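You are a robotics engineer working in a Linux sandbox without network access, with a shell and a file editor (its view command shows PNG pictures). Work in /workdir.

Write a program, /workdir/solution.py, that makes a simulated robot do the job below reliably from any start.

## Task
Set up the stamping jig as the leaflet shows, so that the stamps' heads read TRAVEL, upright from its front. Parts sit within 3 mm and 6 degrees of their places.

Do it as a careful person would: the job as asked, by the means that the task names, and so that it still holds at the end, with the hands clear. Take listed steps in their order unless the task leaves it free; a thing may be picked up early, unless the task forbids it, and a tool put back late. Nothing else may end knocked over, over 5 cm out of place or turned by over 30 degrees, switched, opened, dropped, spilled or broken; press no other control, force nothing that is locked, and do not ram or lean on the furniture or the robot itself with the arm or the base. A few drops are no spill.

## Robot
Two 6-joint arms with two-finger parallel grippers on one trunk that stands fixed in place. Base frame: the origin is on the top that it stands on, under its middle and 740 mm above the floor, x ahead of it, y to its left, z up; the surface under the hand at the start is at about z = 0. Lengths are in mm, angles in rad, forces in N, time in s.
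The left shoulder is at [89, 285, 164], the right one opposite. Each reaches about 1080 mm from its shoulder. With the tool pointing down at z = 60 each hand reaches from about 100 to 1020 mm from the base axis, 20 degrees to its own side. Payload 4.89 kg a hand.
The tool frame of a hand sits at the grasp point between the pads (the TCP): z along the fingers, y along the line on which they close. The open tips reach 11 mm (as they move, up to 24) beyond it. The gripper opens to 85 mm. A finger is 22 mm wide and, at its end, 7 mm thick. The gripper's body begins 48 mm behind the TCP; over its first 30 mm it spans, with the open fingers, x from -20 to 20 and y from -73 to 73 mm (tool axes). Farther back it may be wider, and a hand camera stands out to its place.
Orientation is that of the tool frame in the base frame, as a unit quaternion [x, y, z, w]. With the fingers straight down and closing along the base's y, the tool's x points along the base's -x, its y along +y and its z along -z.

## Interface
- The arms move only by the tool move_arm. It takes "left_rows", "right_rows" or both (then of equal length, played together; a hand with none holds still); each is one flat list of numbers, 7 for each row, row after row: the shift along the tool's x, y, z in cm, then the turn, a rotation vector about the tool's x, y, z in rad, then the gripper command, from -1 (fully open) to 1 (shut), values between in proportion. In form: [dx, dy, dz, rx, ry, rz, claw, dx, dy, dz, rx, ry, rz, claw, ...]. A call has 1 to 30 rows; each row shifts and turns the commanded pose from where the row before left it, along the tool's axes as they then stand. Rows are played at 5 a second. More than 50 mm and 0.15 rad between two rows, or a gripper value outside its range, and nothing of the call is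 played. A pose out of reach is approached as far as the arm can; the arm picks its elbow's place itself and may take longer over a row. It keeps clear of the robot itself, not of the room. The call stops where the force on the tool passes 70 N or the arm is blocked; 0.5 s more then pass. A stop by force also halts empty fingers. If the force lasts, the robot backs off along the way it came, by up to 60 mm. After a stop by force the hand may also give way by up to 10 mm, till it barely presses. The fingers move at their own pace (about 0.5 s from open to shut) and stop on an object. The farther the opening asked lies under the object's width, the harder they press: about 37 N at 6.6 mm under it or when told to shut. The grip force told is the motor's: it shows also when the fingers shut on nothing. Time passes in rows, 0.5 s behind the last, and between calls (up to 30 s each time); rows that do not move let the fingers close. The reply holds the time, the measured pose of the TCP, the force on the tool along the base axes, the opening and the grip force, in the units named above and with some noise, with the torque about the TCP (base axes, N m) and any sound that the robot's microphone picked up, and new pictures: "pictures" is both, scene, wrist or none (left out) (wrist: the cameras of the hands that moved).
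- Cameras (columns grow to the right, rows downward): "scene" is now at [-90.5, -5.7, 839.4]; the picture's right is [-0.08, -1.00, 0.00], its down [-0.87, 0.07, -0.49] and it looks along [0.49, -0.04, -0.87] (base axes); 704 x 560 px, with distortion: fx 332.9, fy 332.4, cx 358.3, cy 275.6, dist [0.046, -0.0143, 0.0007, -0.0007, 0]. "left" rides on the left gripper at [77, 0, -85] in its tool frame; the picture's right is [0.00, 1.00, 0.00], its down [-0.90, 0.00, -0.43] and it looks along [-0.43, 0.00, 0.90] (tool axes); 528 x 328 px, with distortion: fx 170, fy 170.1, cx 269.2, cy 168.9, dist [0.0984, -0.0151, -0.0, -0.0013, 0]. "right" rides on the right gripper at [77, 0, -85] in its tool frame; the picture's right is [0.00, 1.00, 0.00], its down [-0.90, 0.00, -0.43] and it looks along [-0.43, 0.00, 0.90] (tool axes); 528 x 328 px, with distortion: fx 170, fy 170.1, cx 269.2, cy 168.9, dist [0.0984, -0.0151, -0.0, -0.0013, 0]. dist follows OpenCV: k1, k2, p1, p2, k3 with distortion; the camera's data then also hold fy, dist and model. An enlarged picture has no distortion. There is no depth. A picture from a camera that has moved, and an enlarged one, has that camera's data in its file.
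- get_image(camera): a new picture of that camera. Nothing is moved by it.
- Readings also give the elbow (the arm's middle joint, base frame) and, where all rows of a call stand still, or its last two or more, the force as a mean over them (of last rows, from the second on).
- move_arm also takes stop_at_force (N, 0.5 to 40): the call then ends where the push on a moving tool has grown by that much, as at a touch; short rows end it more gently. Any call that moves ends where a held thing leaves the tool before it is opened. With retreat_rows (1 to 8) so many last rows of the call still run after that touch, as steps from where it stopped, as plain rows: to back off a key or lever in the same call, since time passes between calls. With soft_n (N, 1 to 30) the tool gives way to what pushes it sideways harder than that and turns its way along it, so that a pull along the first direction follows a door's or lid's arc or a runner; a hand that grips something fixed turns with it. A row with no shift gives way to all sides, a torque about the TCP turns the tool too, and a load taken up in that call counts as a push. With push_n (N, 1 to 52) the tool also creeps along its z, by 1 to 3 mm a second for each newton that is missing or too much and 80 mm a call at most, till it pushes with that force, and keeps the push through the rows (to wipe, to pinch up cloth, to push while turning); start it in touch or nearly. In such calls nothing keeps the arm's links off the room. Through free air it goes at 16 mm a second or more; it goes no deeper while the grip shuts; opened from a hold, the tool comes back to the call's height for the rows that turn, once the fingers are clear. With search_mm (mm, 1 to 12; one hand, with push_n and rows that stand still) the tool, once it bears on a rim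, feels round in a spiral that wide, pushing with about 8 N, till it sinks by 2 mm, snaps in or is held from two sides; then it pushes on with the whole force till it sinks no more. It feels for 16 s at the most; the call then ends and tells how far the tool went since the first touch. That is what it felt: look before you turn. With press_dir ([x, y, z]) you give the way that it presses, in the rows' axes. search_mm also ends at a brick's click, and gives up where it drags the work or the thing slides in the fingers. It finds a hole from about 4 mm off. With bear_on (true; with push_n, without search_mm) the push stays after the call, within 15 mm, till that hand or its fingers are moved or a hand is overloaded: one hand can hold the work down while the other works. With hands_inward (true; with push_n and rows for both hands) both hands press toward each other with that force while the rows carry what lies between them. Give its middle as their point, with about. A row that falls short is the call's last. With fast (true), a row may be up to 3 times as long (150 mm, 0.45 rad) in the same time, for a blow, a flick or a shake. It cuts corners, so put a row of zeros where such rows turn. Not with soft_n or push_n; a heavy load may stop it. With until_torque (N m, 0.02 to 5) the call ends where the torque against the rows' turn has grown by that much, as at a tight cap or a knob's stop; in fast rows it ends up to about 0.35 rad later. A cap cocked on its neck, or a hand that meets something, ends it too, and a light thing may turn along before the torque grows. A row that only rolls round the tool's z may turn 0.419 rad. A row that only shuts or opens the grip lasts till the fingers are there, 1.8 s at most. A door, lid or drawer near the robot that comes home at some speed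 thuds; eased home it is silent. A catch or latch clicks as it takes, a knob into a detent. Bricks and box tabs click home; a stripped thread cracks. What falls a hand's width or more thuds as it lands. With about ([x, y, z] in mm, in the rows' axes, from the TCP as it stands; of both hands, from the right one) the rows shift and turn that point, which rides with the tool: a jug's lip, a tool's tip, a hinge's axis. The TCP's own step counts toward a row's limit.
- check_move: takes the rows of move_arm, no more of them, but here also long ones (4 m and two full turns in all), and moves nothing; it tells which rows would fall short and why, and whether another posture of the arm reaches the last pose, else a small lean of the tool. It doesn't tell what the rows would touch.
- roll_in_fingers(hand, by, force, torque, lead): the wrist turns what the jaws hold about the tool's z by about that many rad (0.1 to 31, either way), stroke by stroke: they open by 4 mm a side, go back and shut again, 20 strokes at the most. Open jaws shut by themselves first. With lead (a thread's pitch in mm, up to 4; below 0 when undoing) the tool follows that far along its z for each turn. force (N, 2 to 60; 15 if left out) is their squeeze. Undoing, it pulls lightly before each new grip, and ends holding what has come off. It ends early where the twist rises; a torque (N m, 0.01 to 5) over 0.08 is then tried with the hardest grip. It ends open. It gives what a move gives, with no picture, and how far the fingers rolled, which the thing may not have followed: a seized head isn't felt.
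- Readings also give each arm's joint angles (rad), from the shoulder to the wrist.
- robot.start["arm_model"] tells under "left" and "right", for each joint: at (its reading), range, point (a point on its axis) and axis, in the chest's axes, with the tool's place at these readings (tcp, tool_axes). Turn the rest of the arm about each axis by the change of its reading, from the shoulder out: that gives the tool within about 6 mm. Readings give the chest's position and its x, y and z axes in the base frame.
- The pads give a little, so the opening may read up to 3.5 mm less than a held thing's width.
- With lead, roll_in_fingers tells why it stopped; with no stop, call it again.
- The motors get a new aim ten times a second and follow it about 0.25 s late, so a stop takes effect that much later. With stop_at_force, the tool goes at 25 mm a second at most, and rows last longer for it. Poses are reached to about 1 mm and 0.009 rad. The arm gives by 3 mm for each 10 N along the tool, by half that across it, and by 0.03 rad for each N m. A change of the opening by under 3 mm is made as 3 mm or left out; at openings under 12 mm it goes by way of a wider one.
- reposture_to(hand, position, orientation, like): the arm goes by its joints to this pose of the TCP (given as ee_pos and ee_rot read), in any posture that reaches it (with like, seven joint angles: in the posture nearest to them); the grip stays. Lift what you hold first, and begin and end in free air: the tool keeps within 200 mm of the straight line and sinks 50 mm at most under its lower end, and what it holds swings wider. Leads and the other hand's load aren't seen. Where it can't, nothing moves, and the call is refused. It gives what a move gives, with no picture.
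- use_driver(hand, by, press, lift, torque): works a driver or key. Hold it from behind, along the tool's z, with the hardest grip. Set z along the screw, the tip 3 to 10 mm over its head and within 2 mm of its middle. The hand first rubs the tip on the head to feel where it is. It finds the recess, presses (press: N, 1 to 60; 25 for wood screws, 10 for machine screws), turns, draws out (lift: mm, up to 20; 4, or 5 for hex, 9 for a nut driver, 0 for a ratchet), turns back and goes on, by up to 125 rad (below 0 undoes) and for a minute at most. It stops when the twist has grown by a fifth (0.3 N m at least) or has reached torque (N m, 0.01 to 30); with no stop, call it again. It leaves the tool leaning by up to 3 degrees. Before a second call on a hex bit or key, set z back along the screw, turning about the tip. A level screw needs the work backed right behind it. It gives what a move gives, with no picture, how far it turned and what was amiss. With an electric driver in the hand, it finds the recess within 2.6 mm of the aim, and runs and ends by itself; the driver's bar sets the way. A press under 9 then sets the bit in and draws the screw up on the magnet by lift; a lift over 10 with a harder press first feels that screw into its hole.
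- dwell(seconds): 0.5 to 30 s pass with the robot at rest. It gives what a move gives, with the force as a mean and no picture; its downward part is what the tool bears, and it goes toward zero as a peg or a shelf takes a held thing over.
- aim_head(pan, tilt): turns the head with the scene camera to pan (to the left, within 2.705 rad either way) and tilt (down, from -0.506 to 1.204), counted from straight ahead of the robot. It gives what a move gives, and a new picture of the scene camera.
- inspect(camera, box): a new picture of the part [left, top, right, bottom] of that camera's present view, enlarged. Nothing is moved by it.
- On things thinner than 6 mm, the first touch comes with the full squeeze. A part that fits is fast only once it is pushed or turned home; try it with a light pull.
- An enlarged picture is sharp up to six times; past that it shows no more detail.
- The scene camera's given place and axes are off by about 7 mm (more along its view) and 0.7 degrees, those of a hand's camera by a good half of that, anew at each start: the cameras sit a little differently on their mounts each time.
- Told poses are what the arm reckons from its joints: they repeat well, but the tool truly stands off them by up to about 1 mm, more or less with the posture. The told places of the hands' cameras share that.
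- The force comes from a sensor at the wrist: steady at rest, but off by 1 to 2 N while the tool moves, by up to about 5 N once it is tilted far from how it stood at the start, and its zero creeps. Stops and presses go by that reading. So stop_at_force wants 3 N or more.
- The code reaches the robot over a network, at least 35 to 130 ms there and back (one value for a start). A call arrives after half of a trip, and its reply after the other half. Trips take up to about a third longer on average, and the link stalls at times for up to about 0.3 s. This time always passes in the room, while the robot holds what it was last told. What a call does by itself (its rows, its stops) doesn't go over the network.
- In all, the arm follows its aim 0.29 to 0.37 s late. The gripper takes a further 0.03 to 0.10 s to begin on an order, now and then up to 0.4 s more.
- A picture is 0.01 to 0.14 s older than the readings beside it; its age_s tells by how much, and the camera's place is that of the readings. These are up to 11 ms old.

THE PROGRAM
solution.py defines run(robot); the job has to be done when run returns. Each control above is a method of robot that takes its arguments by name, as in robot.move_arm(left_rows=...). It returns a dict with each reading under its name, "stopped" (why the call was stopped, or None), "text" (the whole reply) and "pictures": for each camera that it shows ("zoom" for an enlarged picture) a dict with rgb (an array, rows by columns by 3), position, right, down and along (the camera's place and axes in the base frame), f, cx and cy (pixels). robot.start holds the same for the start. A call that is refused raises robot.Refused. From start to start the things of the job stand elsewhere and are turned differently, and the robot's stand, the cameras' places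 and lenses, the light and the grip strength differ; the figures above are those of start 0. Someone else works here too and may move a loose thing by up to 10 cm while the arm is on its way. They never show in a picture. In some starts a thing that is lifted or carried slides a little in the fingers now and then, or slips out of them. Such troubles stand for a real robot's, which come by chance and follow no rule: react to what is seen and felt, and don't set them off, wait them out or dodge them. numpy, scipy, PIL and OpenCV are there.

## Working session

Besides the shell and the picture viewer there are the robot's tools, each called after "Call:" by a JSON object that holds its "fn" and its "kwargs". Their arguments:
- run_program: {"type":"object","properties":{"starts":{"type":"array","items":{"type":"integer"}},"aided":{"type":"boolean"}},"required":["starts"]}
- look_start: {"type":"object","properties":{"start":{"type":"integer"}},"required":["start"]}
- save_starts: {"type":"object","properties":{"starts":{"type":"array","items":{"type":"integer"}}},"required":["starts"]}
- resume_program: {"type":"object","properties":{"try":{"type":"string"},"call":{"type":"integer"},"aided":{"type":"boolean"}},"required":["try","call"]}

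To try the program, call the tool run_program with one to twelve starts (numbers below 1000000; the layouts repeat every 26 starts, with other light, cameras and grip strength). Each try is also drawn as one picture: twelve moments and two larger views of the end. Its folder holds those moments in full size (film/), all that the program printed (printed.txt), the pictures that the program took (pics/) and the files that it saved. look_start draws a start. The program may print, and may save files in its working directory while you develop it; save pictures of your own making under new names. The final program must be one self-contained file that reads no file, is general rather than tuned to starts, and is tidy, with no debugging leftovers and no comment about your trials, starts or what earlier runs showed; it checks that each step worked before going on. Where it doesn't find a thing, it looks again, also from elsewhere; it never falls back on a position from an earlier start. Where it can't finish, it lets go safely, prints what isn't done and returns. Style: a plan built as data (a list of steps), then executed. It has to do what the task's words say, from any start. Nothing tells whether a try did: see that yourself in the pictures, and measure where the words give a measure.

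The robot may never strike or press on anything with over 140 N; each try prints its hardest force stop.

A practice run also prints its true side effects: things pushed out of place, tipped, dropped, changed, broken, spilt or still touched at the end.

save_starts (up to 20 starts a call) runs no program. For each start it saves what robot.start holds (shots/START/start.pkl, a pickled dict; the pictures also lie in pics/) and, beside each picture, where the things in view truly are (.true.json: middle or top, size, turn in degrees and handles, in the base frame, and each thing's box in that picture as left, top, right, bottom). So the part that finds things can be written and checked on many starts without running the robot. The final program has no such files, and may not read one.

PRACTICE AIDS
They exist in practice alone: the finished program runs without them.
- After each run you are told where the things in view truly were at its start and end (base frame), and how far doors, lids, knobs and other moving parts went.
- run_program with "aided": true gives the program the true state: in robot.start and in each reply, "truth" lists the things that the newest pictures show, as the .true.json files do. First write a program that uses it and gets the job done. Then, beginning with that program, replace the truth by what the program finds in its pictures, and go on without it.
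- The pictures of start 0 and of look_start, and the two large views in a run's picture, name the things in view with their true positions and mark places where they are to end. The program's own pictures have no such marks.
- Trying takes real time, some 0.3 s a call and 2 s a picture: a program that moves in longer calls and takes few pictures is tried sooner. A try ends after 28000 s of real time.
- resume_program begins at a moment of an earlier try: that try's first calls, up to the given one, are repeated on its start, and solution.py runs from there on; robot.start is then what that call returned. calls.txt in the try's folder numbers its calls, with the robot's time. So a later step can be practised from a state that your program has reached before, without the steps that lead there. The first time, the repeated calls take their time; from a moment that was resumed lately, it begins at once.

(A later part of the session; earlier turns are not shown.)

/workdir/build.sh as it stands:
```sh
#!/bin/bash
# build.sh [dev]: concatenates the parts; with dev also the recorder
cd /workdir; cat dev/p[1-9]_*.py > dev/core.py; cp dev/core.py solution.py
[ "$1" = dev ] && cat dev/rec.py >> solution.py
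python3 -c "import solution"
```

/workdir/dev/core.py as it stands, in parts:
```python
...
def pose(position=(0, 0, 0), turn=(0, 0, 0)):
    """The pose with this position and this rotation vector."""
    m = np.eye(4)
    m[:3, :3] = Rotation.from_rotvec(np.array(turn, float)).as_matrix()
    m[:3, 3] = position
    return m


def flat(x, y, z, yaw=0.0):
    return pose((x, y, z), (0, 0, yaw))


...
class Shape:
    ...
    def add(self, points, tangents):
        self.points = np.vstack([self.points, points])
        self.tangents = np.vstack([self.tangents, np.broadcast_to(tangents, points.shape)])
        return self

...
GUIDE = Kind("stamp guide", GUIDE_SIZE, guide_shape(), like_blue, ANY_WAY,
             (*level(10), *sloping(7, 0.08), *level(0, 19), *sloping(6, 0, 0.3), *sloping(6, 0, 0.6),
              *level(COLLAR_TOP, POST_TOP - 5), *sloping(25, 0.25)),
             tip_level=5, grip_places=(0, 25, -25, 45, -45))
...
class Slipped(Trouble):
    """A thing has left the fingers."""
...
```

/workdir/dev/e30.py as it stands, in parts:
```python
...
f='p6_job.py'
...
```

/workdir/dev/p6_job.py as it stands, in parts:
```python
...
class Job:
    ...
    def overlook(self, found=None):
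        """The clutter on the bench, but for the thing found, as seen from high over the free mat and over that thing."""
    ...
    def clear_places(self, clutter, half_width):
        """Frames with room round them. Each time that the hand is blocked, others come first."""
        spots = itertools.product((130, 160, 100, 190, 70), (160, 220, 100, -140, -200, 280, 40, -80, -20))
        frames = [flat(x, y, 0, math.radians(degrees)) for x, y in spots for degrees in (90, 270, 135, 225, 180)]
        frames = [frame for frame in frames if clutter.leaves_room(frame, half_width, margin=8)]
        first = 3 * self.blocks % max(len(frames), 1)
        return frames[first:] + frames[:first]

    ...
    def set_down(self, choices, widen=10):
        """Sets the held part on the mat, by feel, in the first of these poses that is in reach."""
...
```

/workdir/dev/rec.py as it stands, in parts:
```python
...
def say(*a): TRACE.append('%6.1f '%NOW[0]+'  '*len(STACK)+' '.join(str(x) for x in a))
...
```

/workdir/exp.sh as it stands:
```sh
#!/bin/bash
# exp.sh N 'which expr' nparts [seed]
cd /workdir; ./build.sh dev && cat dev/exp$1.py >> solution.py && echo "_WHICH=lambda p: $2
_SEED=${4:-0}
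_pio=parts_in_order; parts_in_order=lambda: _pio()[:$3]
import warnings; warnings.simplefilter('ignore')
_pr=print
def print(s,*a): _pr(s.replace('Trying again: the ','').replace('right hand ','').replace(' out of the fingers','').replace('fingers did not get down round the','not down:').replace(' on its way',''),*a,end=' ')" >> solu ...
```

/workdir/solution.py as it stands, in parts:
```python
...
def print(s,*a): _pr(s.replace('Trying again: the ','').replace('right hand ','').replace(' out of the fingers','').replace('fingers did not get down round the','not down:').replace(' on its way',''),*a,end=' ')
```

```bash
cd /workdir && cp dev/exp5.py dev/exp8.py && cat >> dev/exp8.py <<'EOF'
_put=Job.put; _done=set()
def _put2(job,part):
    if part.kind is not GUIDE or part.name in _done or part.name not in _dropped: return _put(job,part)
    _done.add(part.name); s=1 if int(job.hand.lens['f']*1000)%2 else -1
    job.set_down((f@flat(0,0,0,math.pi/2)@flat(0,0,0,k)@pose(turn=(r*1.15,0,0)) for f in job.clear_places(job.overlook(),97) for k in (0,math.pi) for r in (s,)
                  if (f@flat(0,0,0,math.pi/2)@flat(0,0,0,k)@pose(turn=(r*1.15,0,0)))[:3,2]@f[:3,0]>0),widen=12)
    say('EXP truth',[(t['name'],t['centre'],t['yaw'],t.get('tilt')) for t in job.hand.robot.get_image(camera='right').get('truth',[]) if 'guide' in t['name']])
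    raise Slipped('exp tipped')
Job.put=_put2
_w=Job.withdraw
def _w2(job):
    print(str([(t['name'],t['centre'],t['yaw'],t.get('tilt')) for t in job.hand.robot.get_image(camera='right').get('truth',[]) if 'guide' in t['name']])); _w(job)
Job.withdraw=_w2
EOF
./exp.sh 8 'not p.letter' 2
```

```text
(no output)
```

Call:
{"fn": "run_program", "kwargs": {"starts": [2,3,4,6], "aided": true}}

```text
start 2: the program ran to its end; ended at 307 s after 281 calls; force stops 0; side effects: none; picture: runs/034_start2/film.png
truly, at the start (base frame, mm): stamping jig middle [260.0, 30.0, 31.0], turned -90.0 degrees; long brass tag middle [223.0, -211.0, 20.0], turned -98.0 degrees; stamp guide middle [297.0, -222.0, 20.0], turned -98.0 degrees; letter e stamp middle [230.0, 307.0, 39.0], turned -90.0 degrees; letter a stamp middle [230.0, 231.0, 39.0], turned 0.0 degrees; letter l stamp middle [290.0, 307.0, 39.0], turned -90.0 degrees; letter r stamp middle [290.0, 269.0, 39.0], turned -180.0 degrees; letter v stamp middle [290.0, 231.0, 39.0], turned -90.0 degrees; letter t stamp middle [290.0, 193.0, 39.0], turned -90.0 degrees; stamping jig leaflet middle [481.0, 80.0, 133.0], turned -89.0 degrees; copper wire spool middle [575.0, 625.0, 24.0], turned 90.0 degrees; brass wire spool middle [560.0, 710.0, 24.0], turned 90.0 degrees; jig parts board middle [261.0, -217.0, 10.0], turned -98.0 degrees; letter f stamp middle [230.0, 193.0, 39.0], turned -90.0 degrees; stamp rack middle [260.0, 250.0, 14.0], turned -90.0 degrees; letter k stamp middle [230.0, 269.0, 39.0], turned -90.0 degrees
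truly, at the end (base frame, mm): stamping jig middle [260.0, 30.0, 31.0], turned -90.0 degrees; long brass tag middle [260.0, 30.0, 26.0], turned -90.0 degrees; stamp guide middle [261.0, 30.0, 44.0], turned -90.0 degrees; letter e stamp middle [230.0, 307.0, 39.0], turned -90.0 degrees; letter a stamp middle [230.0, 231.0, 39.0], turned 0.0 degrees; letter l stamp middle [290.0, 307.0, 39.0], turned -90.0 degrees; letter r stamp middle [290.0, 269.0, 39.0], turned -180.0 degrees; letter v stamp middle [290.0, 231.0, 39.0], turned -90.0 degrees; letter t stamp middle [290.0, 193.0, 39.0], turned -90.0 degrees; jig parts board middle [262.0, -217.0, 10.0], turned -98.0 degrees; stamping block middle [550.0, -470.0, 15.0], turned -82.0 degrees
brass tag slipped. not down: brass tag. stamp guide slipped. Trying again: there is no clear place in reach for the stamp guide. [('stamp guide', [261.0, 30.0, 44.0], -90.0, 180)] The jig is set up and reads TRAVEL.

start 3: the program ran to its end; ended at 512 s after 953 calls; force stops 0; side effects: none; picture: runs/034_start3/film.png
truly, at the start (base frame, mm): stamping jig middle [310.0, -20.0, 31.0], turned -90.0 degrees; long brass tag middle [273.0, -271.0, 20.0], turned -88.0 degrees; stamp guide middle [362.0, -240.0, 20.0], turned 124.0 degrees; letter e stamp middle [280.0, 257.0, 39.0], turned -90.0 degrees; letter a stamp middle [280.0, 181.0, 39.0], turned 0.0 degrees; letter l stamp middle [340.0, 257.0, 39.0], turned -90.0 degrees; letter r stamp middle [340.0, 219.0, 39.0], turned -180.0 degrees; letter v stamp middle [340.0, 181.0, 39.0], turned -90.0 degrees; letter t stamp middle [340.0, 143.0, 39.0], turned -90.0 degrees; stamping jig leaflet middle [570.0, -19.0, 133.0], turned -89.0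 degrees; copper wire spool middle [625.0, 575.0, 24.0], turned 90.0 degrees; jig parts board middle [311.0, -269.0, 10.0], turned -88.0 degrees; brass wire spool middle [610.0, 660.0, 24.0], turned 90.0 degrees; stamping block middle [600.0, -520.0, 15.0], turned -82.0 degrees; letter k stamp middle [280.0, 219.0, 39.0], turned -90.0 degrees; stamp rack middle [310.0, 200.0, 14.0], turned -90.0 degrees
truly, at the end (base frame, mm): stamping jig middle [311.0, -20.0, 31.0], turned -90.0 degrees; long brass tag middle [311.0, -20.0, 26.0], turned -90.0 degrees; stamp guide middle [311.0, -19.0, 44.0], turned 90.0 degrees; letter e stamp middle [280.0, 257.0, 39.0], turned -90.0 degrees; letter a stamp middle [280.0, 181.0, 39.0], turned 0.0 degrees; letter l stamp middle [340.0, 257.0, 39.0], turned -90.0 degrees; letter r stamp middle [340.0, 219.0, 39.0], turned -180.0 degrees; letter v stamp middle [340.0, 181.0, 39.0], turned -90.0 degrees; letter t stamp middle [340.0, 143.0, 39.0], turned -90.0 degrees; jig parts board middle [311.0, -269.0, 10.0], turned -88.0 degrees; stamping jig leaflet middle [570.0, -19.0, 133.0], turned -89.0 degrees
brass tag slipped. stamp guide slipped. Trying again: exp tipped. stamp guide is no longer where it was seen. stamp guide is out of reach. stamp guide is out of reach. stamp guide is out of reach. stamp guide is out of reach. [('stamp guide', [311.0, -19.0, 44.0], 90.0, 0)] The jig is set up and reads TRAVEL.

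start 4: the program ran to its end; ended at 451 s after 410 calls; force stops 0; side effects: none; picture: runs/034_start4/film.png
truly, at the start (base frame, mm): stamping jig middle [260.0, 80.0, 31.0], turned -90.0 degrees; long brass tag middle [228.0, -164.0, 20.0], turned -82.0 degrees; stamp guide middle [349.0, -148.0, 17.0], turned 106.0 degrees; letter e stamp middle [230.0, 357.0, 39.0], turned -90.0 degrees; letter a stamp middle [230.0, 281.0, 39.0], turned 0.0 degrees; letter l stamp middle [290.0, 357.0, 39.0], turned -90.0 degrees; letter r stamp middle [290.0, 319.0, 39.0], turned -180.0 degrees; letter v stamp middle [290.0, 281.0, 39.0], turned -90.0 degrees; letter t stamp middle [290.0, 243.0, 39.0], turned -90.0 degrees; stamping jig leaflet middle [516.0, 119.0, 133.0], turned -94.0 degrees; letter k stamp middle [230.0, 319.0, 39.0], turned -90.0 degrees; stamp rack middle [260.0, 300.0, 14.0], turned -90.0 degrees; duster middle [218.0, 599.0, 23.0], its own corners [[254.0, 623.0, 1.0], [197.0, 682.0, 1.0], [240.0, 688.0, 28.0], [169.0, 519.0, 1.0]], 18% lying open; copper wire spool middle [575.0, 675.0, 24.0], turned 90.0 degrees; letter f stamp middle [230.0, 243.0, 39.0], turned -90.0 degrees; brass wire spool middle [560.0, 760.0, 24.0], turned 90.0 degrees
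truly, at the end (base frame, mm): stamping jig middle [260.0, 80.0, 31.0], turned -90.0 degrees; long brass tag middle [259.0, 81.0, 27.0], turned -90.0 degrees; stamp guide middle [211.0, 27.0, 28.0], turned 20.0 degrees; letter e stamp middle [230.0, 357.0, 39.0], turned -90.0 degrees; letter a stamp middle [230.0, 281.0, 39.0], turned 0.0 degrees; letter l stamp middle [290.0, 357.0, 39.0], turned -90.0 degrees; letter r stamp middle [290.0, 319.0, 39.0], turned -180.0 degrees; letter v stamp middle [290.0, 281.0, 39.0], turned -90.0 degrees; letter t stamp middle [290.0, 243.0, 39.0], turned -90.0 degrees; jig parts board middle [266.0, -158.0, 10.0], turned -82.0 degrees; stamping block middle [550.0, -420.0, 15.0], turned -82.0 degrees; rawhide mallet middle [457.0, -602.0, 19.0], turned -78.0 degrees
brass tag slipped. met something. met something. stamp guide slipped. Trying again: there is no clear place in reach for the stamp guide. Trying again: there is no clear place in reach for the stamp guide. Trying again: there is no clear place in reach for the stamp guide. Trying again: there is no clear place in reach for the stamp guide. Trying again: there is no clear place in reach for the stamp guide. Trying again: there is no clear place in reach for the stamp guide. Trying again: there is no clear place in reach for the stamp guide. Trying again: there is no clear place in reach for the stamp guide. Trying again: there is no clear place in reach for the stamp guide. Trying again: there is no clear place in reach for the stamp guide. Trying again: there is no clear place in reach for the stamp guide. Trying again: there is no clear place in reach for the stamp guide. Trying again: there is no clear place in reach for the stamp guide. Trying again: there is no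 clear place in reach for the stamp guide. Trying again: there is no clear place in reach for the stamp guide. Trying again: there is no clear place in reach for the stamp guide. Trying again: there is no clear place in reach for the stamp guide. [('stamp guide', [211.0, 27.0, 28.0], 20.0, 11)] Stopped: there is no clear place in reach for the stamp guide. Not done: put the stamp guide in place; check that the heads read TRAVEL; take the hands clear.

start 6: the program ran to its end; ended at 325 s after 320 calls; force stops 0; side effects: none; picture: runs/034_start6/film.png
truly, at the start (base frame, mm): stamping jig middle [310.0, 80.0, 31.0], turned -90.0 degrees; long brass tag middle [280.0, -142.0, 20.0], turned -89.0 degrees; stamp guide middle [343.0, -225.0, 20.0], turned 75.0 degrees; letter e stamp middle [280.0, 357.0, 39.0], turned -90.0 degrees; letter a stamp middle [280.0, 281.0, 39.0], turned 0.0 degrees; letter l stamp middle [340.0, 357.0, 39.0], turned -90.0 degrees; letter r stamp middle [340.0, 319.0, 39.0], turned -180.0 degrees; letter v stamp middle [340.0, 281.0, 39.0], turned -90.0 degrees; letter t stamp middle [340.0, 243.0, 39.0], turned -90.0 degrees; stamping jig leaflet middle [565.0, 99.0, 133.0], turned -91.0 degrees; jig parts board middle [318.0, -142.0, 10.0], turned -89.0 degrees; copper wire spool middle [625.0, 675.0, 24.0], turned 90.0 degrees; letter f stamp middle [280.0, 243.0, 39.0], turned -90.0 degrees; letter k stamp middle [280.0, 319.0, 39.0], turned -90.0 degrees; stamp rack middle [310.0, 300.0, 14.0], turned -90.0 degrees; duster middle [268.0, 599.0, 23.0], its own corners [[304.0, 623.0, 1.0], [247.0, 682.0, 1.0], [290.0, 688.0, 28.0], [219.0, 519.0, 1.0]], 18% lying open
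truly, at the end (base frame, mm): stamping jig middle [310.0, 80.0, 31.0], turned -90.0 degrees; long brass tag middle [309.0, 79.0, 26.0], turned -90.0 degrees; stamp guide middle [310.0, 80.0, 44.0], turned -90.0 degrees; letter e stamp middle [280.0, 357.0, 39.0], turned -90.0 degrees; letter a stamp middle [280.0, 281.0, 39.0], turned 0.0 degrees; letter l stamp middle [340.0, 357.0, 39.0], turned -90.0 degrees; letter r stamp middle [340.0, 319.0, 39.0], turned -180.0 degrees; letter v stamp middle [340.0, 281.0, 39.0], turned -90.0 degrees; letter t stamp middle [340.0, 243.0, 39.0], turned -90.0 degrees; jig parts board middle [318.0, -142.0, 10.0], turned -89.0 degrees; stamping block middle [600.0, -420.0, 15.0], turned -82.0 degrees
brass tag slipped. stamp guide slipped. Trying again: exp tipped. [('stamp guide', [310.0, 80.0, 44.0], -90.0, 0)] The jig is set up and reads TRAVEL.
```

```bash
cd /workdir && wc -l dev/p*.py && cat dev/p6_job.py
```

```text
  143 dev/p1_geometry.py
  216 dev/p2_things.py
  170 dev/p3_fit.py
  253 dev/p4_find.py
  201 dev/p5_hand.py
  756 dev/p6_job.py
 1739 total


# ---------------------------------------------------------------- the job

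LOOK_HEIGHT = 138.0     # of the TCP; the tips then pass over everything on the mat
CLEAR_HEIGHT = 108.0    # of the lowest point of whatever is carried
HIGH = 305.0            # over the leaflet and under the shelf
LOOK_OPENING = 56.0
PAD_WIDTH = 22.0
SLANT = math.pi / 4
STANDING = flat(0, 0, 0, math.pi) @ pose(turn=(0, -math.pi / 2, 0))     # a lying stamp, stood up
PATIENCE = 36           # with one part, in weights of trouble
SURVEY_STATIONS = [(300, 0), (300, -240), (300, 240), (370, -380), (390, 120), (390, -150), (350, 400), (240, 60)]


def nearest_turn(found, expected):
    """A symmetric thing's pose, half turned if that brings it nearer to the expected one."""
    return found if abs(wrap(heading(found) - heading(expected))) < math.pi / 2 else found @ HALF_TURN


def at_height(tool, z):
    return shifted(tool, z=z - tool[2, 3])


def square_region(centre, radius, z):
    return [(centre[0] + i * radius, centre[1] + j * radius, z) for i in (-1, 0, 1) for j in (-1, 0, 1)]


def grasp_pose(kind, where, place, flip, tilt, slant=0.0):
    """The tool pose that grips a thing at a place along it, leaning with it by up to the tilt.

    With a slant the tool also leans along the thing, the camera on the upper side, and the pads' corners take it."""
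    pivot = (kind.tip_level + kind.size[2]) / 2
    swing = unit(np.cross((0, 0, 1), where[:3, 2]))
    excess = max(lean(where) - tilt, 0) if lean(where) > 0.06 else lean(where)
    frame = nudged(where @ flat(place, 0, pivot), np.r_[0, 0, 0, -excess * swing])
    tips = frame @ flat(0, 0, kind.tip_level - pivot, flip) @ pose(turn=(0, slant, 0))
    return tips @ flat(-PAD_WIDTH / 2 if slant else 0, 0, tip_reach(kind.size[1])) @ DOWN


def slanted_grasp(where):
    """The tool pose that grips a lying stamp from aslant over its head."""
    return grasp_pose(LYING_STAMP, where, 20, 0, 0, SLANT)


def centred(grip):
    """A thing's pose in the tool frame once the pads have squared it up between them."""
    across = np.sign(grip[1, 1]) * np.array([0.0, 1.0, 0.0])
    along = unit(grip[:3, 0] * (1, 0, 1))
    result = pose(grip[:3, 3] * (1, 0, 1))
    result[:3, :3] = np.column_stack([along, across, np.cross(along, across)])
    return result


@dataclass
class Sighting:
    """A thing that has been measured, and the views that showed it."""
    kind: Kind
    pose: np.ndarray
    views: list
    score: float = 1.0


class Job:
    def __init__(self, robot):
        self.hands = {side: Hand(robot, side) for side in ("right", "left")}
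        self.hand = self.hands["right"]
        self.jig = None
        self.fitted = []
        self.last_seen = {}
        self.astray = None      # about where the present stamp is, once it is out of both the rack and the hand
        self.blocks = 0         # how often something was in the way of the hand for the present part
        self.part = None        # the part that was gripped last
        self.held = None        # its kind, while it is in the fingers
        self.grip = None        # and its pose in the tool frame

    # ------------------------------------------------------------ getting about

    def prepare(self):
        """Both hands rise off the leaflet and draw back, and the left one makes room."""
        for hand in self.hands.values():
            up = at_height(hand.tool, max(hand.tool[2, 3], HIGH))
            hand.move(up, downward(min(up[0, 3], 360), up[1, 3], HIGH, 0))
            hand.set_opening(LOOK_OPENING)
        self.swing(self.hands["left"], math.radians(150))

    def swing(self, hand, bearing):
        """Takes a hand round its arm's foot, stretching it once it is past the bench."""
        dx, dy = hand.tool[:2, 3] - hand.foot
        start, goals = math.atan2(dy, dx), []
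        for angle in np.linspace(start, bearing, math.ceil(abs(bearing - start) / 0.3) + 2)[1:]:
            radius = np.interp(angle, [0.0, 1.2, 2.6], [330, 400, 560])
            spot = hand.foot + radius * np.array([math.cos(angle), math.sin(angle)])
            goals.append(downward(*spot, HIGH, hand.bearing(spot)))
        hand.move(*goals)

    def safe_height(self):
        if self.held is not None:
            return max(LOOK_HEIGHT, CLEAR_HEIGHT + box_corners(self.grip, self.held.size)[:, 2].max())
        return LOOK_HEIGHT if self.astray is None else LOOK_HEIGHT + 30

    def route(self, goal, start=None, height=None):
        """Up, across and down to the goal."""
        start = self.hand.aim if start is None else start
        height = height or self.safe_height()
        return [at_height(start, max(height, start[2, 3])), at_height(goal, max(height, goal[2, 3])), goal]

    def first_in_reach(self, tools):
        return next((tool for tool in tools if self.hand.can_reach(*self.route(tool))), None)

    def travel(self, tool):
        self.hand.move(*self.route(tool), step=25 if self.held else 40)
        self.hand.rest()
        self.check_hold()

    def go(self, *choices):
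        """Goes to the first of these tool poses that is in reach."""
        tool = self.first_in_reach(choices)
        if tool is None:
            raise Blocked(f"the {self.hand.side} hand cannot reach the place")
        self.travel(tool)

    @staticmethod
    def over_rack(rack):
        return [flat(*rack[:2, 3], 175, facing) @ flat(50, 0, 0) @ DOWN for facing in (0, -0.8, 0.8, -1.6, 1.6, 3.1)]

    def viewpoints(self, where, aside=38.0):
        """Tool poses that look along a thing from a little to one side, the handiest first."""
        poses = []
        for rank, (along, across, turn) in enumerate([(0, aside, 0), (50, aside, 0), (-50, aside, 0), (0, 0, math.pi / 2)]):
            for flip in (0, math.pi):
                for side in (1, -1):
                    frame = flat(*where[:2, 3], self.safe_height(), heading(where) + flip + turn)
                    tool = frame @ flat(along, side * across, 0) @ DOWN
                    swivel = abs(self.hand.wrist(tool) - self.hand.wrist(self.hand.aim))
                    poses.append((10 * rank + swivel + (tool[0, 3] - where[0, 3]) / 100, tool))
        return [tool for _, tool in sorted(poses, key=lambda item: item[0])]

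    # ------------------------------------------------------------ looking

    def covers(self, kind):
        """What may hide a thing of this kind: the jig, or, for the jig, what the hand holds."""
        if kind.name != "jig":
            return [(self.jig, jig_kind(self.fitted).shape.solids)]
        if self.held is None:
            return []
        length, width, height = self.held.size
        return [(self.hand.tool @ self.grip, Shape().solid(length + 3, width + 3, -1, height + 1).solids)]

    def close_views(self, where, size, margin=8.0):
        spans = [(-0.5, 0.02), (-0.02, 0.5)] if size[0] > 100 else [(-0.5, 0.5)]
        views = [self.hand.look(box_corners(where, size, margin, span)) for span in spans]
        return [view for view in views if view]

    def sightings(self, kind, centre, radius, guess=None):
        """Poses at which the thing may be: the guess, and then what has its colour and outline."""
        if guess is not None:
            yield guess
        view = self.hand.look(square_region(centre, radius, kind.size[2]))
        if view:
            yield from sight(view, kind, np.array(centre, float), radius + 60, self.jig if kind is LYING_STAMP else None)
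        # On the jig's base a stamp doesn't stand out by its colour.
        if kind is LYING_STAMP and np.linalg.norm(self.jig[:2, 3] - centre) < radius:
            yield from (self.jig @ flat(x, y, BASE_TOP) for y in (-24, 24) for x in (0, -28, 28, -56, 56))

    def lookouts(self, kind, guess):
        """Takes the hand to one place after another, and yields the middle and radius of what it overlooks there."""
        side = {"jig": 0, RACK.name: 240}.get(kind.name, -240) if guess is None else guess[1, 3]
        stations = sorted(SURVEY_STATIONS[:3], key=lambda station: abs(station[1] - side)) + SURVEY_STATIONS[3:]
        places = [([downward(x, y, 280, 0)], (x - 10, y), 230) for x, y in stations]
        if guess is not None:
            places.insert(0, (self.over_rack(guess) if kind is RACK else self.viewpoints(guess), guess[:2, 3], 130))
        for tools, centre, radius in places:
            tool = self.first_in_reach(tools)
            if tool is not None:
                self.travel(tool)
                yield centre, radius

    def identify(self, kinds, centre, radius, guess=None):
        """The sighting of a thing that has the colour and the edges of one of these kinds, or None."""
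        best, found = GOOD_FIT, None
        for rough in self.sightings(kinds[0], centre, radius, guess):
            views = self.close_views(rough, kinds[0].size, 14)
            for kind in kinds:
                loose = kind if self.hand.calibrated else replace(kind, slack=ANY_WAY)
                fit = settle_on(views, loose, rough, self.covers(kind))
                likely = kind.slack is ANY_WAY or lean(fit.pose) < 0.3
                if merit_of(fit) > best and likely and has_colour(views, kind, fit.pose):
                    best, found = fit.score, Sighting(kind, fit.pose, views, fit.score)
                if best > SURE_FIT:
                    return found
        return found

    def locate(self, kinds, guess=None):
        """Finds a thing and measures it from close above. The hand goes low only over what has been identified."""
        for centre, radius in self.lookouts(kinds[0], guess):
            aimed_at = guess if radius < 200 else None
            for _ in range(4):
                found = self.identify(kinds, centre, radius, aimed_at)
                if found is None:
                    break
                if aimed_at is not None:
                    change = gap(aimed_at, nearest_turn(found.pose, aimed_at))
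                    if np.linalg.norm(change[:2]) < 25 and abs(change[5]) < 0.3:
                        return found
                aimed_at, centre, radius = found.pose, found.pose[:2, 3], 130
                self.go(*self.viewpoints(aimed_at))
        raise Lost(f"the {kinds[0].name} was not found")

    def look_again(self, found):
        """The sighting, improved by a look from where the hand stands now; None if that look doesn't bear it out."""
        kind, covers = found.kind, self.covers(found.kind)
        views = self.close_views(found.pose, kind.size)
        fit = refine(found.views + views, kind.shape, found.pose, kind.slack, covers, reaches=(3, 2, 1.5, 1, 0.8, 0.6, 0.6))
        if refine(views, kind.shape, fit.pose, LEVEL, covers, reaches=(0.6,)).score < GOOD_FIT:
            return None
        return Sighting(kind, grounded(found.views + views, kind, fit.pose, covers), found.views + views)

    # ------------------------------------------------------------ the jig

    def study_jig(self):
        """Looks at the jig from all round. That tells where the camera sits on its hand, and which side is the front."""
        hand, kind = self.hand, jig_kind(self.fitted)
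        for _ in range(6):
            self.jig = self.locate([kind], self.jig).pose
            seen = []
            for tool in self.stations_round(self.jig):
                self.travel(tool)
                seen.append(self.identify([kind], self.jig[:2, 3], 130, self.jig))
            seen = [found for found in seen if found and found.score > 0.75]
            if len(seen) < 3:
                continue
            stations = [found.views for found in seen]
            fit = learn_mount(hand, stations, [nearest_turn(found.pose, self.jig) for found in seen], kind)
            singles = [refine(views, kind.shape, fit.pose, LEVEL) for views in stations]
            agree = all(np.linalg.norm(gap(fit.pose, single.pose)[:2]) < 0.8 and single.score > found.score - 0.2
                        for single, found in zip(singles, seen))
            if not agree:
                hand.mount_error = np.eye(4)
                continue
            hand.calibrated = True
            front = self.front_side(sum(stations, []), fit.pose)
            if front:
                self.jig = fit.pose if front < 0 else fit.pose @ HALF_TURN
                return
        raise Trouble("the jig could not be measured")

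    def stations_round(self, jig):
        """Tool poses that look at the jig from its four sides, in the order of the wrist's turn."""
        stations = []
        for quarter in range(4):
            for skew in (0, 0.3, -0.3):
                frame = flat(*jig[:2, 3], LOOK_HEIGHT, heading(jig) + quarter * math.pi / 2 + skew)
                tool = frame @ (flat(-25, 0, 0) if quarter % 2 else flat(15, 0, 35 * quarter)) @ DOWN
                if self.hand.can_reach(*self.route(tool)):
                    stations.append(tool)
                    break
        return sorted(stations, key=self.hand.wrist, reverse=self.hand.wrist(self.hand.aim) > 0)

    @staticmethod
    def front_side(views, jig):
        """The sign of y on the long side that bears the red label, or 0 if that isn't clear."""
        reds = [max((red for red in (redness(view, jig, side) for view in views) if red is not None), default=0.1)
                for side in (-1, 1)]
        return 0 if max(reds) < 0.35 or abs(reds[0] - reds[1]) < 0.25 else (-1 if reds[0] > reds[1] else 1)

    def measure_jig(self):
        """Measures the jig from where the hand stands. Tells whether it is still where it was."""
        kind = jig_kind(self.fitted)
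        views = self.close_views(self.jig, kind.size)
        fit = refine(views, kind.shape, self.jig, LEVEL, self.covers(kind))
        if fit.score < GOOD_FIT or fit.count < 25 or np.linalg.norm(gap(self.jig, fit.pose)[:2]) > 2.5:
            return False
        self.jig = fit.pose
        return True

    def find_jig_again(self):
        found = nearest_turn(self.locate([jig_kind(self.fitted)], self.jig).pose, self.jig)
        if abs(gap(self.jig, found)[5]) > 0.6:
            views = []
            for tool in self.stations_round(found):
                self.go(at_height(tool, max(tool[2, 3], self.safe_height())))
                views += self.close_views(found, JIG_SIZE)
            front = self.front_side(views, found)
            if not front:
                raise Trouble("the jig's front could not be told")
            found = found if front < 0 else found @ HALF_TURN
        self.jig = found

    # ------------------------------------------------------------ finding the parts

    def read_rack(self, centre, radius):
        """Notes the stamps that stand in the rack, if it is in view, and returns them by letter."""
        for rack in itertools.islice(self.sightings(RACK, centre, radius), 2):
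            floor = shifted(rack, z=SOCKET_FLOOR)
< truncated lines 304-475 >
...   self.astray = flat(*where[:2, 3], 0, heading(where))
        else:
            self.last_seen[part.name] = flat(*where[:2, 3], 0, heading(where))

    # ------------------------------------------------------------ freeing and righting what has fallen

    def overlook(self, found=None):
        """The clutter on the bench, but for the thing found, as seen from high over the free mat and over that thing."""
        spots, views = [(200, 0)], []
        if found:
            spots.append((np.clip(found.pose[0, 3] + 70, 200, 380), found.pose[1, 3]))
        for x, y in spots:
            self.go(*(downward(*spot, 280, facing) for spot in ((x, y), (320, y / 2)) for facing in (0, 0.6, -0.6)))
            views.append(self.hand.look(square_region(self.hand.tool[:2, 3], 300, 0)))
        return Clutter(views, found.kind.size, found.pose) if found else Clutter(views)

    def clear_places(self, clutter, half_width):
        """Frames with room round them. Each time that the hand is blocked, others come first."""
        spots = itertools.product((130, 160, 100, 190, 70), (160, 220, 100, -140, -200, 280, 40, -80, -20))
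        frames = [flat(x, y, 0, math.radians(degrees)) for x, y in spots for degrees in (90, 270, 135, 225, 180)]
        frames = [frame for frame in frames if clutter.leaves_room(frame, half_width, margin=8)]
        first = 3 * self.blocks % max(len(frames), 1)
        return frames[first:] + frames[:first]

    def ways_out(self, found):
        """Tool poses on a thing's top, each with a shift that draws the thing towards bare mat, the best first."""
        length, width, height = found.kind.size
        frame = flat(*found.pose[:2, 3], 0, heading(found.pose))
        clutter = self.overlook(found)

        def hindrance(shift):
            on_the_way = sum(clutter.area(frame @ flat(*(share * shift)), length / 2, width / 2) for share in (0.3, 0.6, 1))
            return 2 * on_the_way + clutter.area(frame @ flat(*shift), 70, width / 2 + 45) + 4 * np.linalg.norm(shift)

        angles = np.radians(np.arange(10, 360, 20))
        shifts = [np.array([far * math.cos(angle), far * math.sin(angle), 0]) for far in (30, 55, 80) for angle in angles]
        along = np.roll(found.kind.grip_places, 1 - self.blocks // 2)[0]
        for shift in sorted(shifts, key=hindrance)[:12]:
            side = np.sign(shift[1])
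            top = carry(found.pose, (along, side * 8, height)) + (0, 0, tip_reach(0))
            for facing in (-side, side):
                yield downward(*top, heading(frame) + facing * math.pi / 2), frame[:3, :3] @ shift

    def drag_clear(self, part, found):
        """Presses the shut finger tips on a part's top and draws it away from what stands beside it."""
        hand = self.hand
        for tool, shift in self.ways_out(found):
            end = hand.harder(shifted(tool, *shift), 10)
            if hand.can_reach(*self.route(hand.harder(tool, 5)), end, shifted(end, z=60), shifted(end, z=140)):
                self.travel(at_height(tool, self.safe_height()))
                hand.set_opening(0)
                hand.creep(shifted(tool, z=8))
                if hand.sink(14, 1.5, 4):
                    hand.press(2.5)
                    hand.play(hand.rows([shifted(hand.aim, *shift)], 5, 0.1), stop_at_force=12)
                    self.note_loose(part, shifted(found.pose, *shift))
                return self.back_off()

    def make_room(self, part):
        """Frees a part that the fingers don't get round. A tag on its board is freed by laying the guide aside."""
        found = self.find(part)
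        if part.kind is TAG and self.blocks == 2 and self.part is None:
            guide = parts_in_order()[1]
            self.take(guide, self.find_upright(guide))
            self.lay_aside()
        elif found.kind is not STAMP:
            self.drag_clear(part, found)

    def holding(self, where):
        """The tool pose that holds the part at this pose, shifted so that it just stands on the mat."""
        return shifted(where, z=-box_corners(where, self.held.size)[:, 2].min()) @ inverse(self.grip)

    def set_down(self, choices, widen=10):
        """Sets the held part on the mat, by feel, in the first of these poses that is in reach."""
        hand = self.hand
        for where in choices:
            if hand.can_reach(*self.route(hand.harder(self.holding(where), 10))):
                break
        else:
            raise Blocked(f"there is no clear place in reach for the {self.part.name}")
        self.travel(shifted(self.holding(where), z=30))
        if lean(where) > 0.5:
            self.measure_grip()
            hand.line_up(shifted(self.holding(where), z=15))
        if not hand.sink(40, 1.5, 4):
            raise Trouble(f"the {self.part.name} did not touch the mat")
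        self.check_hold()
        self.let_go(widen)

    def lay_aside(self):
        frames = self.clear_places(self.overlook(), max(self.held.size[0] / 2, 40))
        self.set_down(frame @ flat(0, 0, 0, math.pi / 2) for frame in frames)

    def top_side(self, guide):
        """The tipped guide's pose, turned so that its +y face is the one that belongs on top."""
        widths = []
        for side in (1, -1):
            frames = [guide @ flat(along, side * 15, 0, -side * math.pi / 2) for along in (0, 30, -30)]
            tool = self.first_in_reach(downward(*frame[:2, 3], LOOK_HEIGHT, heading(frame)) for frame in frames)
            if tool is None:
                return guide
            self.travel(tool)
            widths.append(bevel_width(self.close_views(guide, TIPPED_GUIDE.size), guide, side))
        return guide if widths[0] >= widths[1] else guide @ HALF_TURN

    def tip_upright(self, part, found):
        """Sets a tipped guide down leaning past its balance, so that it settles on its underside."""
        found.pose = self.top_side(found.pose)
        clutter = self.overlook(found)
        self.pick(part, found, self.choose_grasp(part, found, clutter))
        leaning = flat(0, 0, 0, math.pi / 2) @ pose(turn=(0.82, 0, 0))
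        self.set_down((frame @ leaning for frame in self.clear_places(clutter, 97)), widen=6)

    def can_stand_up(self, where, margin):
        """Whether the hand reaches a stamp that lies there from aslant, and also once it has been turned upright."""
        grasp = slanted_grasp(where)
        tools = grasp, shifted(where @ STANDING, z=STAMP_SIZE[2] / 2) @ inverse(where) @ grasp
        return all(self.hand.can_reach(*self.route(self.hand.harder(tool, margin))) for tool in tools)

    def stand_up(self, part, found):
        """Turns a lying stamp upright in a slanted grip. Where there is no room for that, it lays it elsewhere."""
        clutter, frame = self.overlook(found), flat(*found.pose[:2, 3], 0, heading(found.pose))
        on_mat = found.pose[2, 3] < 5 and lean(found.pose) < 0.15
        if on_mat and clutter.leaves_room(frame, 40) and self.can_stand_up(frame, 10):
            self.pick(part, found, slanted_grasp)
            self.set_down([frame @ STANDING])
        else:
            self.pick(part, found, self.choose_grasp(part, found, clutter))
            self.set_down(frame for frame in self.clear_places(clutter, 40) if self.can_stand_up(frame, 25))

    def find_upright(self, part):
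        """Finds the part, and sets it on its feet if it has fallen over."""
        for _ in range(5):
            found = self.find(part)
            if found.kind is part.kind:
                return found
            (self.stand_up if part.letter else self.tip_upright)(part, found)
        raise Trouble(f"the {part.name} does not stay upright")

    def take(self, part, found):
        clutter = self.overlook(found) if self.part is part and not part.letter else None
        self.pick(part, found, self.choose_grasp(part, found, clutter))

    # ------------------------------------------------------------ placing

    def tool_over(self, part, rise):
        """The tool poses that hold the part this far over its seat, the one that turns the wrist least first."""
        tools = [shifted(seat, z=rise) @ inverse(self.grip) for seat in self.seats(part)]
        return sorted(tools, key=lambda tool: abs(self.hand.wrist(tool) - self.hand.wrist(self.hand.aim)))

    def bring_over_seat(self, part):
        """Carries the part to just over its seat, and lines it up by looks at the jig and at the grip."""
        hand, hover = self.hand, part.entry + 4
        # Beside the jig, the part hides little of it and is itself seen against the bare mat.
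        beside, rise = (50, CLEAR_HEIGHT - part.seat[2, 3]) if part.letter else (36, POST_TOP + 22 - part.seat[2, 3])
        for _ in range(3):
            tool = self.first_in_reach(self.tool_over(part, 0))
            spots = [] if tool is None else [shifted(tool, z=rise) @ flat(0, side * beside, 0) for side in (1, -1)]
            self.go(*sorted(spots, key=lambda spot: spot[0, 3]))
            self.measure_grip()
            if self.measure_jig():
                break
            self.find_jig_again()
        else:
            raise Trouble("the jig does not stay in place")
        hand.move(self.tool_over(part, rise)[0], step=15)
        hand.line_up(self.tool_over(part, hover)[0], self.grip[:3, 3])

    def height_over_seat(self, part):
        return (self.hand.tool @ self.grip)[2, 3] - part.seat[2, 3]

    def put(self, part):
        """Lowers the part onto its seat by feel, and lets go only once the seat bears it."""
        hand = self.hand
        self.bring_over_seat(part)
        self.check_hold()
        touched = hand.sink(self.height_over_seat(part) - part.entry + 4, 1.0, 11 if part.kind is GUIDE else 7)
        if not touched:
            hand.sink(self.height_over_seat(part) - 3, 2.0, 9)
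        if self.height_over_seat(part) < part.entry - 2.5:
            touched = hand.sink(self.height_over_seat(part) + 8, 1.0, 6)
        self.check_hold()
        if not touched or not -5.5 < self.height_over_seat(part) < min(part.entry / 2.4, 5):
            raise Trouble(f"the {part.name} came to {self.height_over_seat(part):.0f} mm over its seat")
        self.let_go()

    def is_seated(self, part):
        """Looks, from over the jig, whether the part sits in its place."""
        seat = self.jig @ part.seat
        if part.letter:
            view = self.hand.look(box_corners(shifted(seat, z=STAMP_SIZE[2]), (12, 12, 0), 10))
            where = read_stamps(view, seat, 12, 12).get(part.letter) if view else None
            return where is not None and np.abs(gap(seat, where)[:2]).max() < 2.5 and abs(gap(seat, where)[5]) < 0.09
        views, covers = self.close_views(seat, part.kind.size), [(self.jig, posts().solids)]
        fit = refine(views, part.kind.shape, seat, (10, 10, 0.5, 1e-4, 0.005, 0.1), covers)
        error = np.abs(difference(seat, fit.pose))
        return fit.score > 0.75 and error[:2].max() < 1.8 and error[2] < 3 and error[4:].max() < 0.02

    def attempt(self, part):
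        if self.held not in (None, part.kind):
            self.lay_aside()
        if self.held is None:
            found = self.find_upright(part)
            if np.abs(gap(self.jig @ part.seat, found.pose)[:3]).max() < 4 and self.is_seated(part):
                return
            self.take(part, found)
        self.put(part)
        if not self.is_seated(part):
            raise Trouble(f"the {part.name} does not sit in its place")

    def install(self, part):
        """Puts a part in its place, trying again after each mishap."""
        patience, self.blocks, hemmed_in = PATIENCE, 0, False
        while part not in self.fitted:
            try:
                if hemmed_in:
                    self.make_room(part)
                self.attempt(part)
                self.last_seen[part.name], self.astray = self.jig @ part.seat, None
                self.fitted.append(part)
            except Trouble as trouble:
                patience -= trouble.weight
                if patience <= 0:
                    raise
                print(f"Trying again: {trouble}.")
                self.back_off()
                self.blocks += isinstance(trouble, Blocked)
                hemmed_in = isinstance(trouble, Blocked) and self.held is None and self.blocks % 2 == 0

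    def back_off(self):
        """Rises clear, towards the middle of the bench if it can't straight up. Notes where the part fell if it did."""
        hand = self.hand
        for aside in (0, 20, 40, 60):
            hand.rest()
            if self.has_slipped():
                self.note_loose(self.part, hand.tool @ self.grip)
                self.held = None
            if self.held is None and hand.claw > 0.99 and hand.opening > 3:
                hand.set_opening(hand.opening + 6)
            goal = shifted(hand.aim, *(aside * unit((280, 0) - hand.aim[:2, 3])))
            with contextlib.suppress(Trouble):
                hand.move(at_height(goal, max(goal[2, 3], self.safe_height())), step=12)
                break
        if self.held is None:
            hand.set_opening(LOOK_OPENING)

    def check_word(self):
        """Reads the heads from above, from the jig's front."""
        self.find_jig_again()
        self.go(*(flat(*self.jig[:2, 3], 190, facing) @ flat(60, 0, 0) @ DOWN for facing in (0, 0.8, -0.8)))
        wrong = [part.name for part in self.fitted if part.letter and not self.is_seated(part)]
        if wrong:
            raise Trouble(f"not in place: {', '.join(wrong)}")

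    def withdraw(self):
        self.go(downward(330, -300, HIGH, 0))

    def give_up(self):
        """Sets down what is held, on bare mat or else right below, and takes the hand clear."""
        with contextlib.suppress(Trouble, self.hand.robot.Refused):
            self.back_off()
            if self.held is not None:
                self.lay_aside()
        with contextlib.suppress(Trouble, self.hand.robot.Refused):
            if self.held is not None:
                self.hand.sink(self.hand.tool[2, 3], 4, 5)
                self.let_go()
            self.withdraw()


def build_plan():
    """The steps as (what it achieves, the method of Job, its arguments), in the leaflet's order."""
    return [("make room for the working hand", Job.prepare, ()),
            ("find the jig and its front", Job.study_jig, ()),
            *((f"put the {part.name} in place", Job.install, (part,)) for part in parts_in_order()),
            (f"check that the heads read {WORD}", Job.check_word, ()),
            ("take the hands clear", Job.withdraw, ())]


def run(robot):
    job, plan = Job(robot), build_plan()
    for index, (_, action, arguments) in enumerate(plan):
        try:
            action(job, *arguments)
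        except (Trouble, robot.Refused) as trouble:
            job.give_up()
            print(f"Stopped: {trouble}.")
            print("Not done: " + "; ".join(name for name, _, _ in plan[index:]) + ".")
            return
    print(f"The jig is set up and reads {WORD}.")
```

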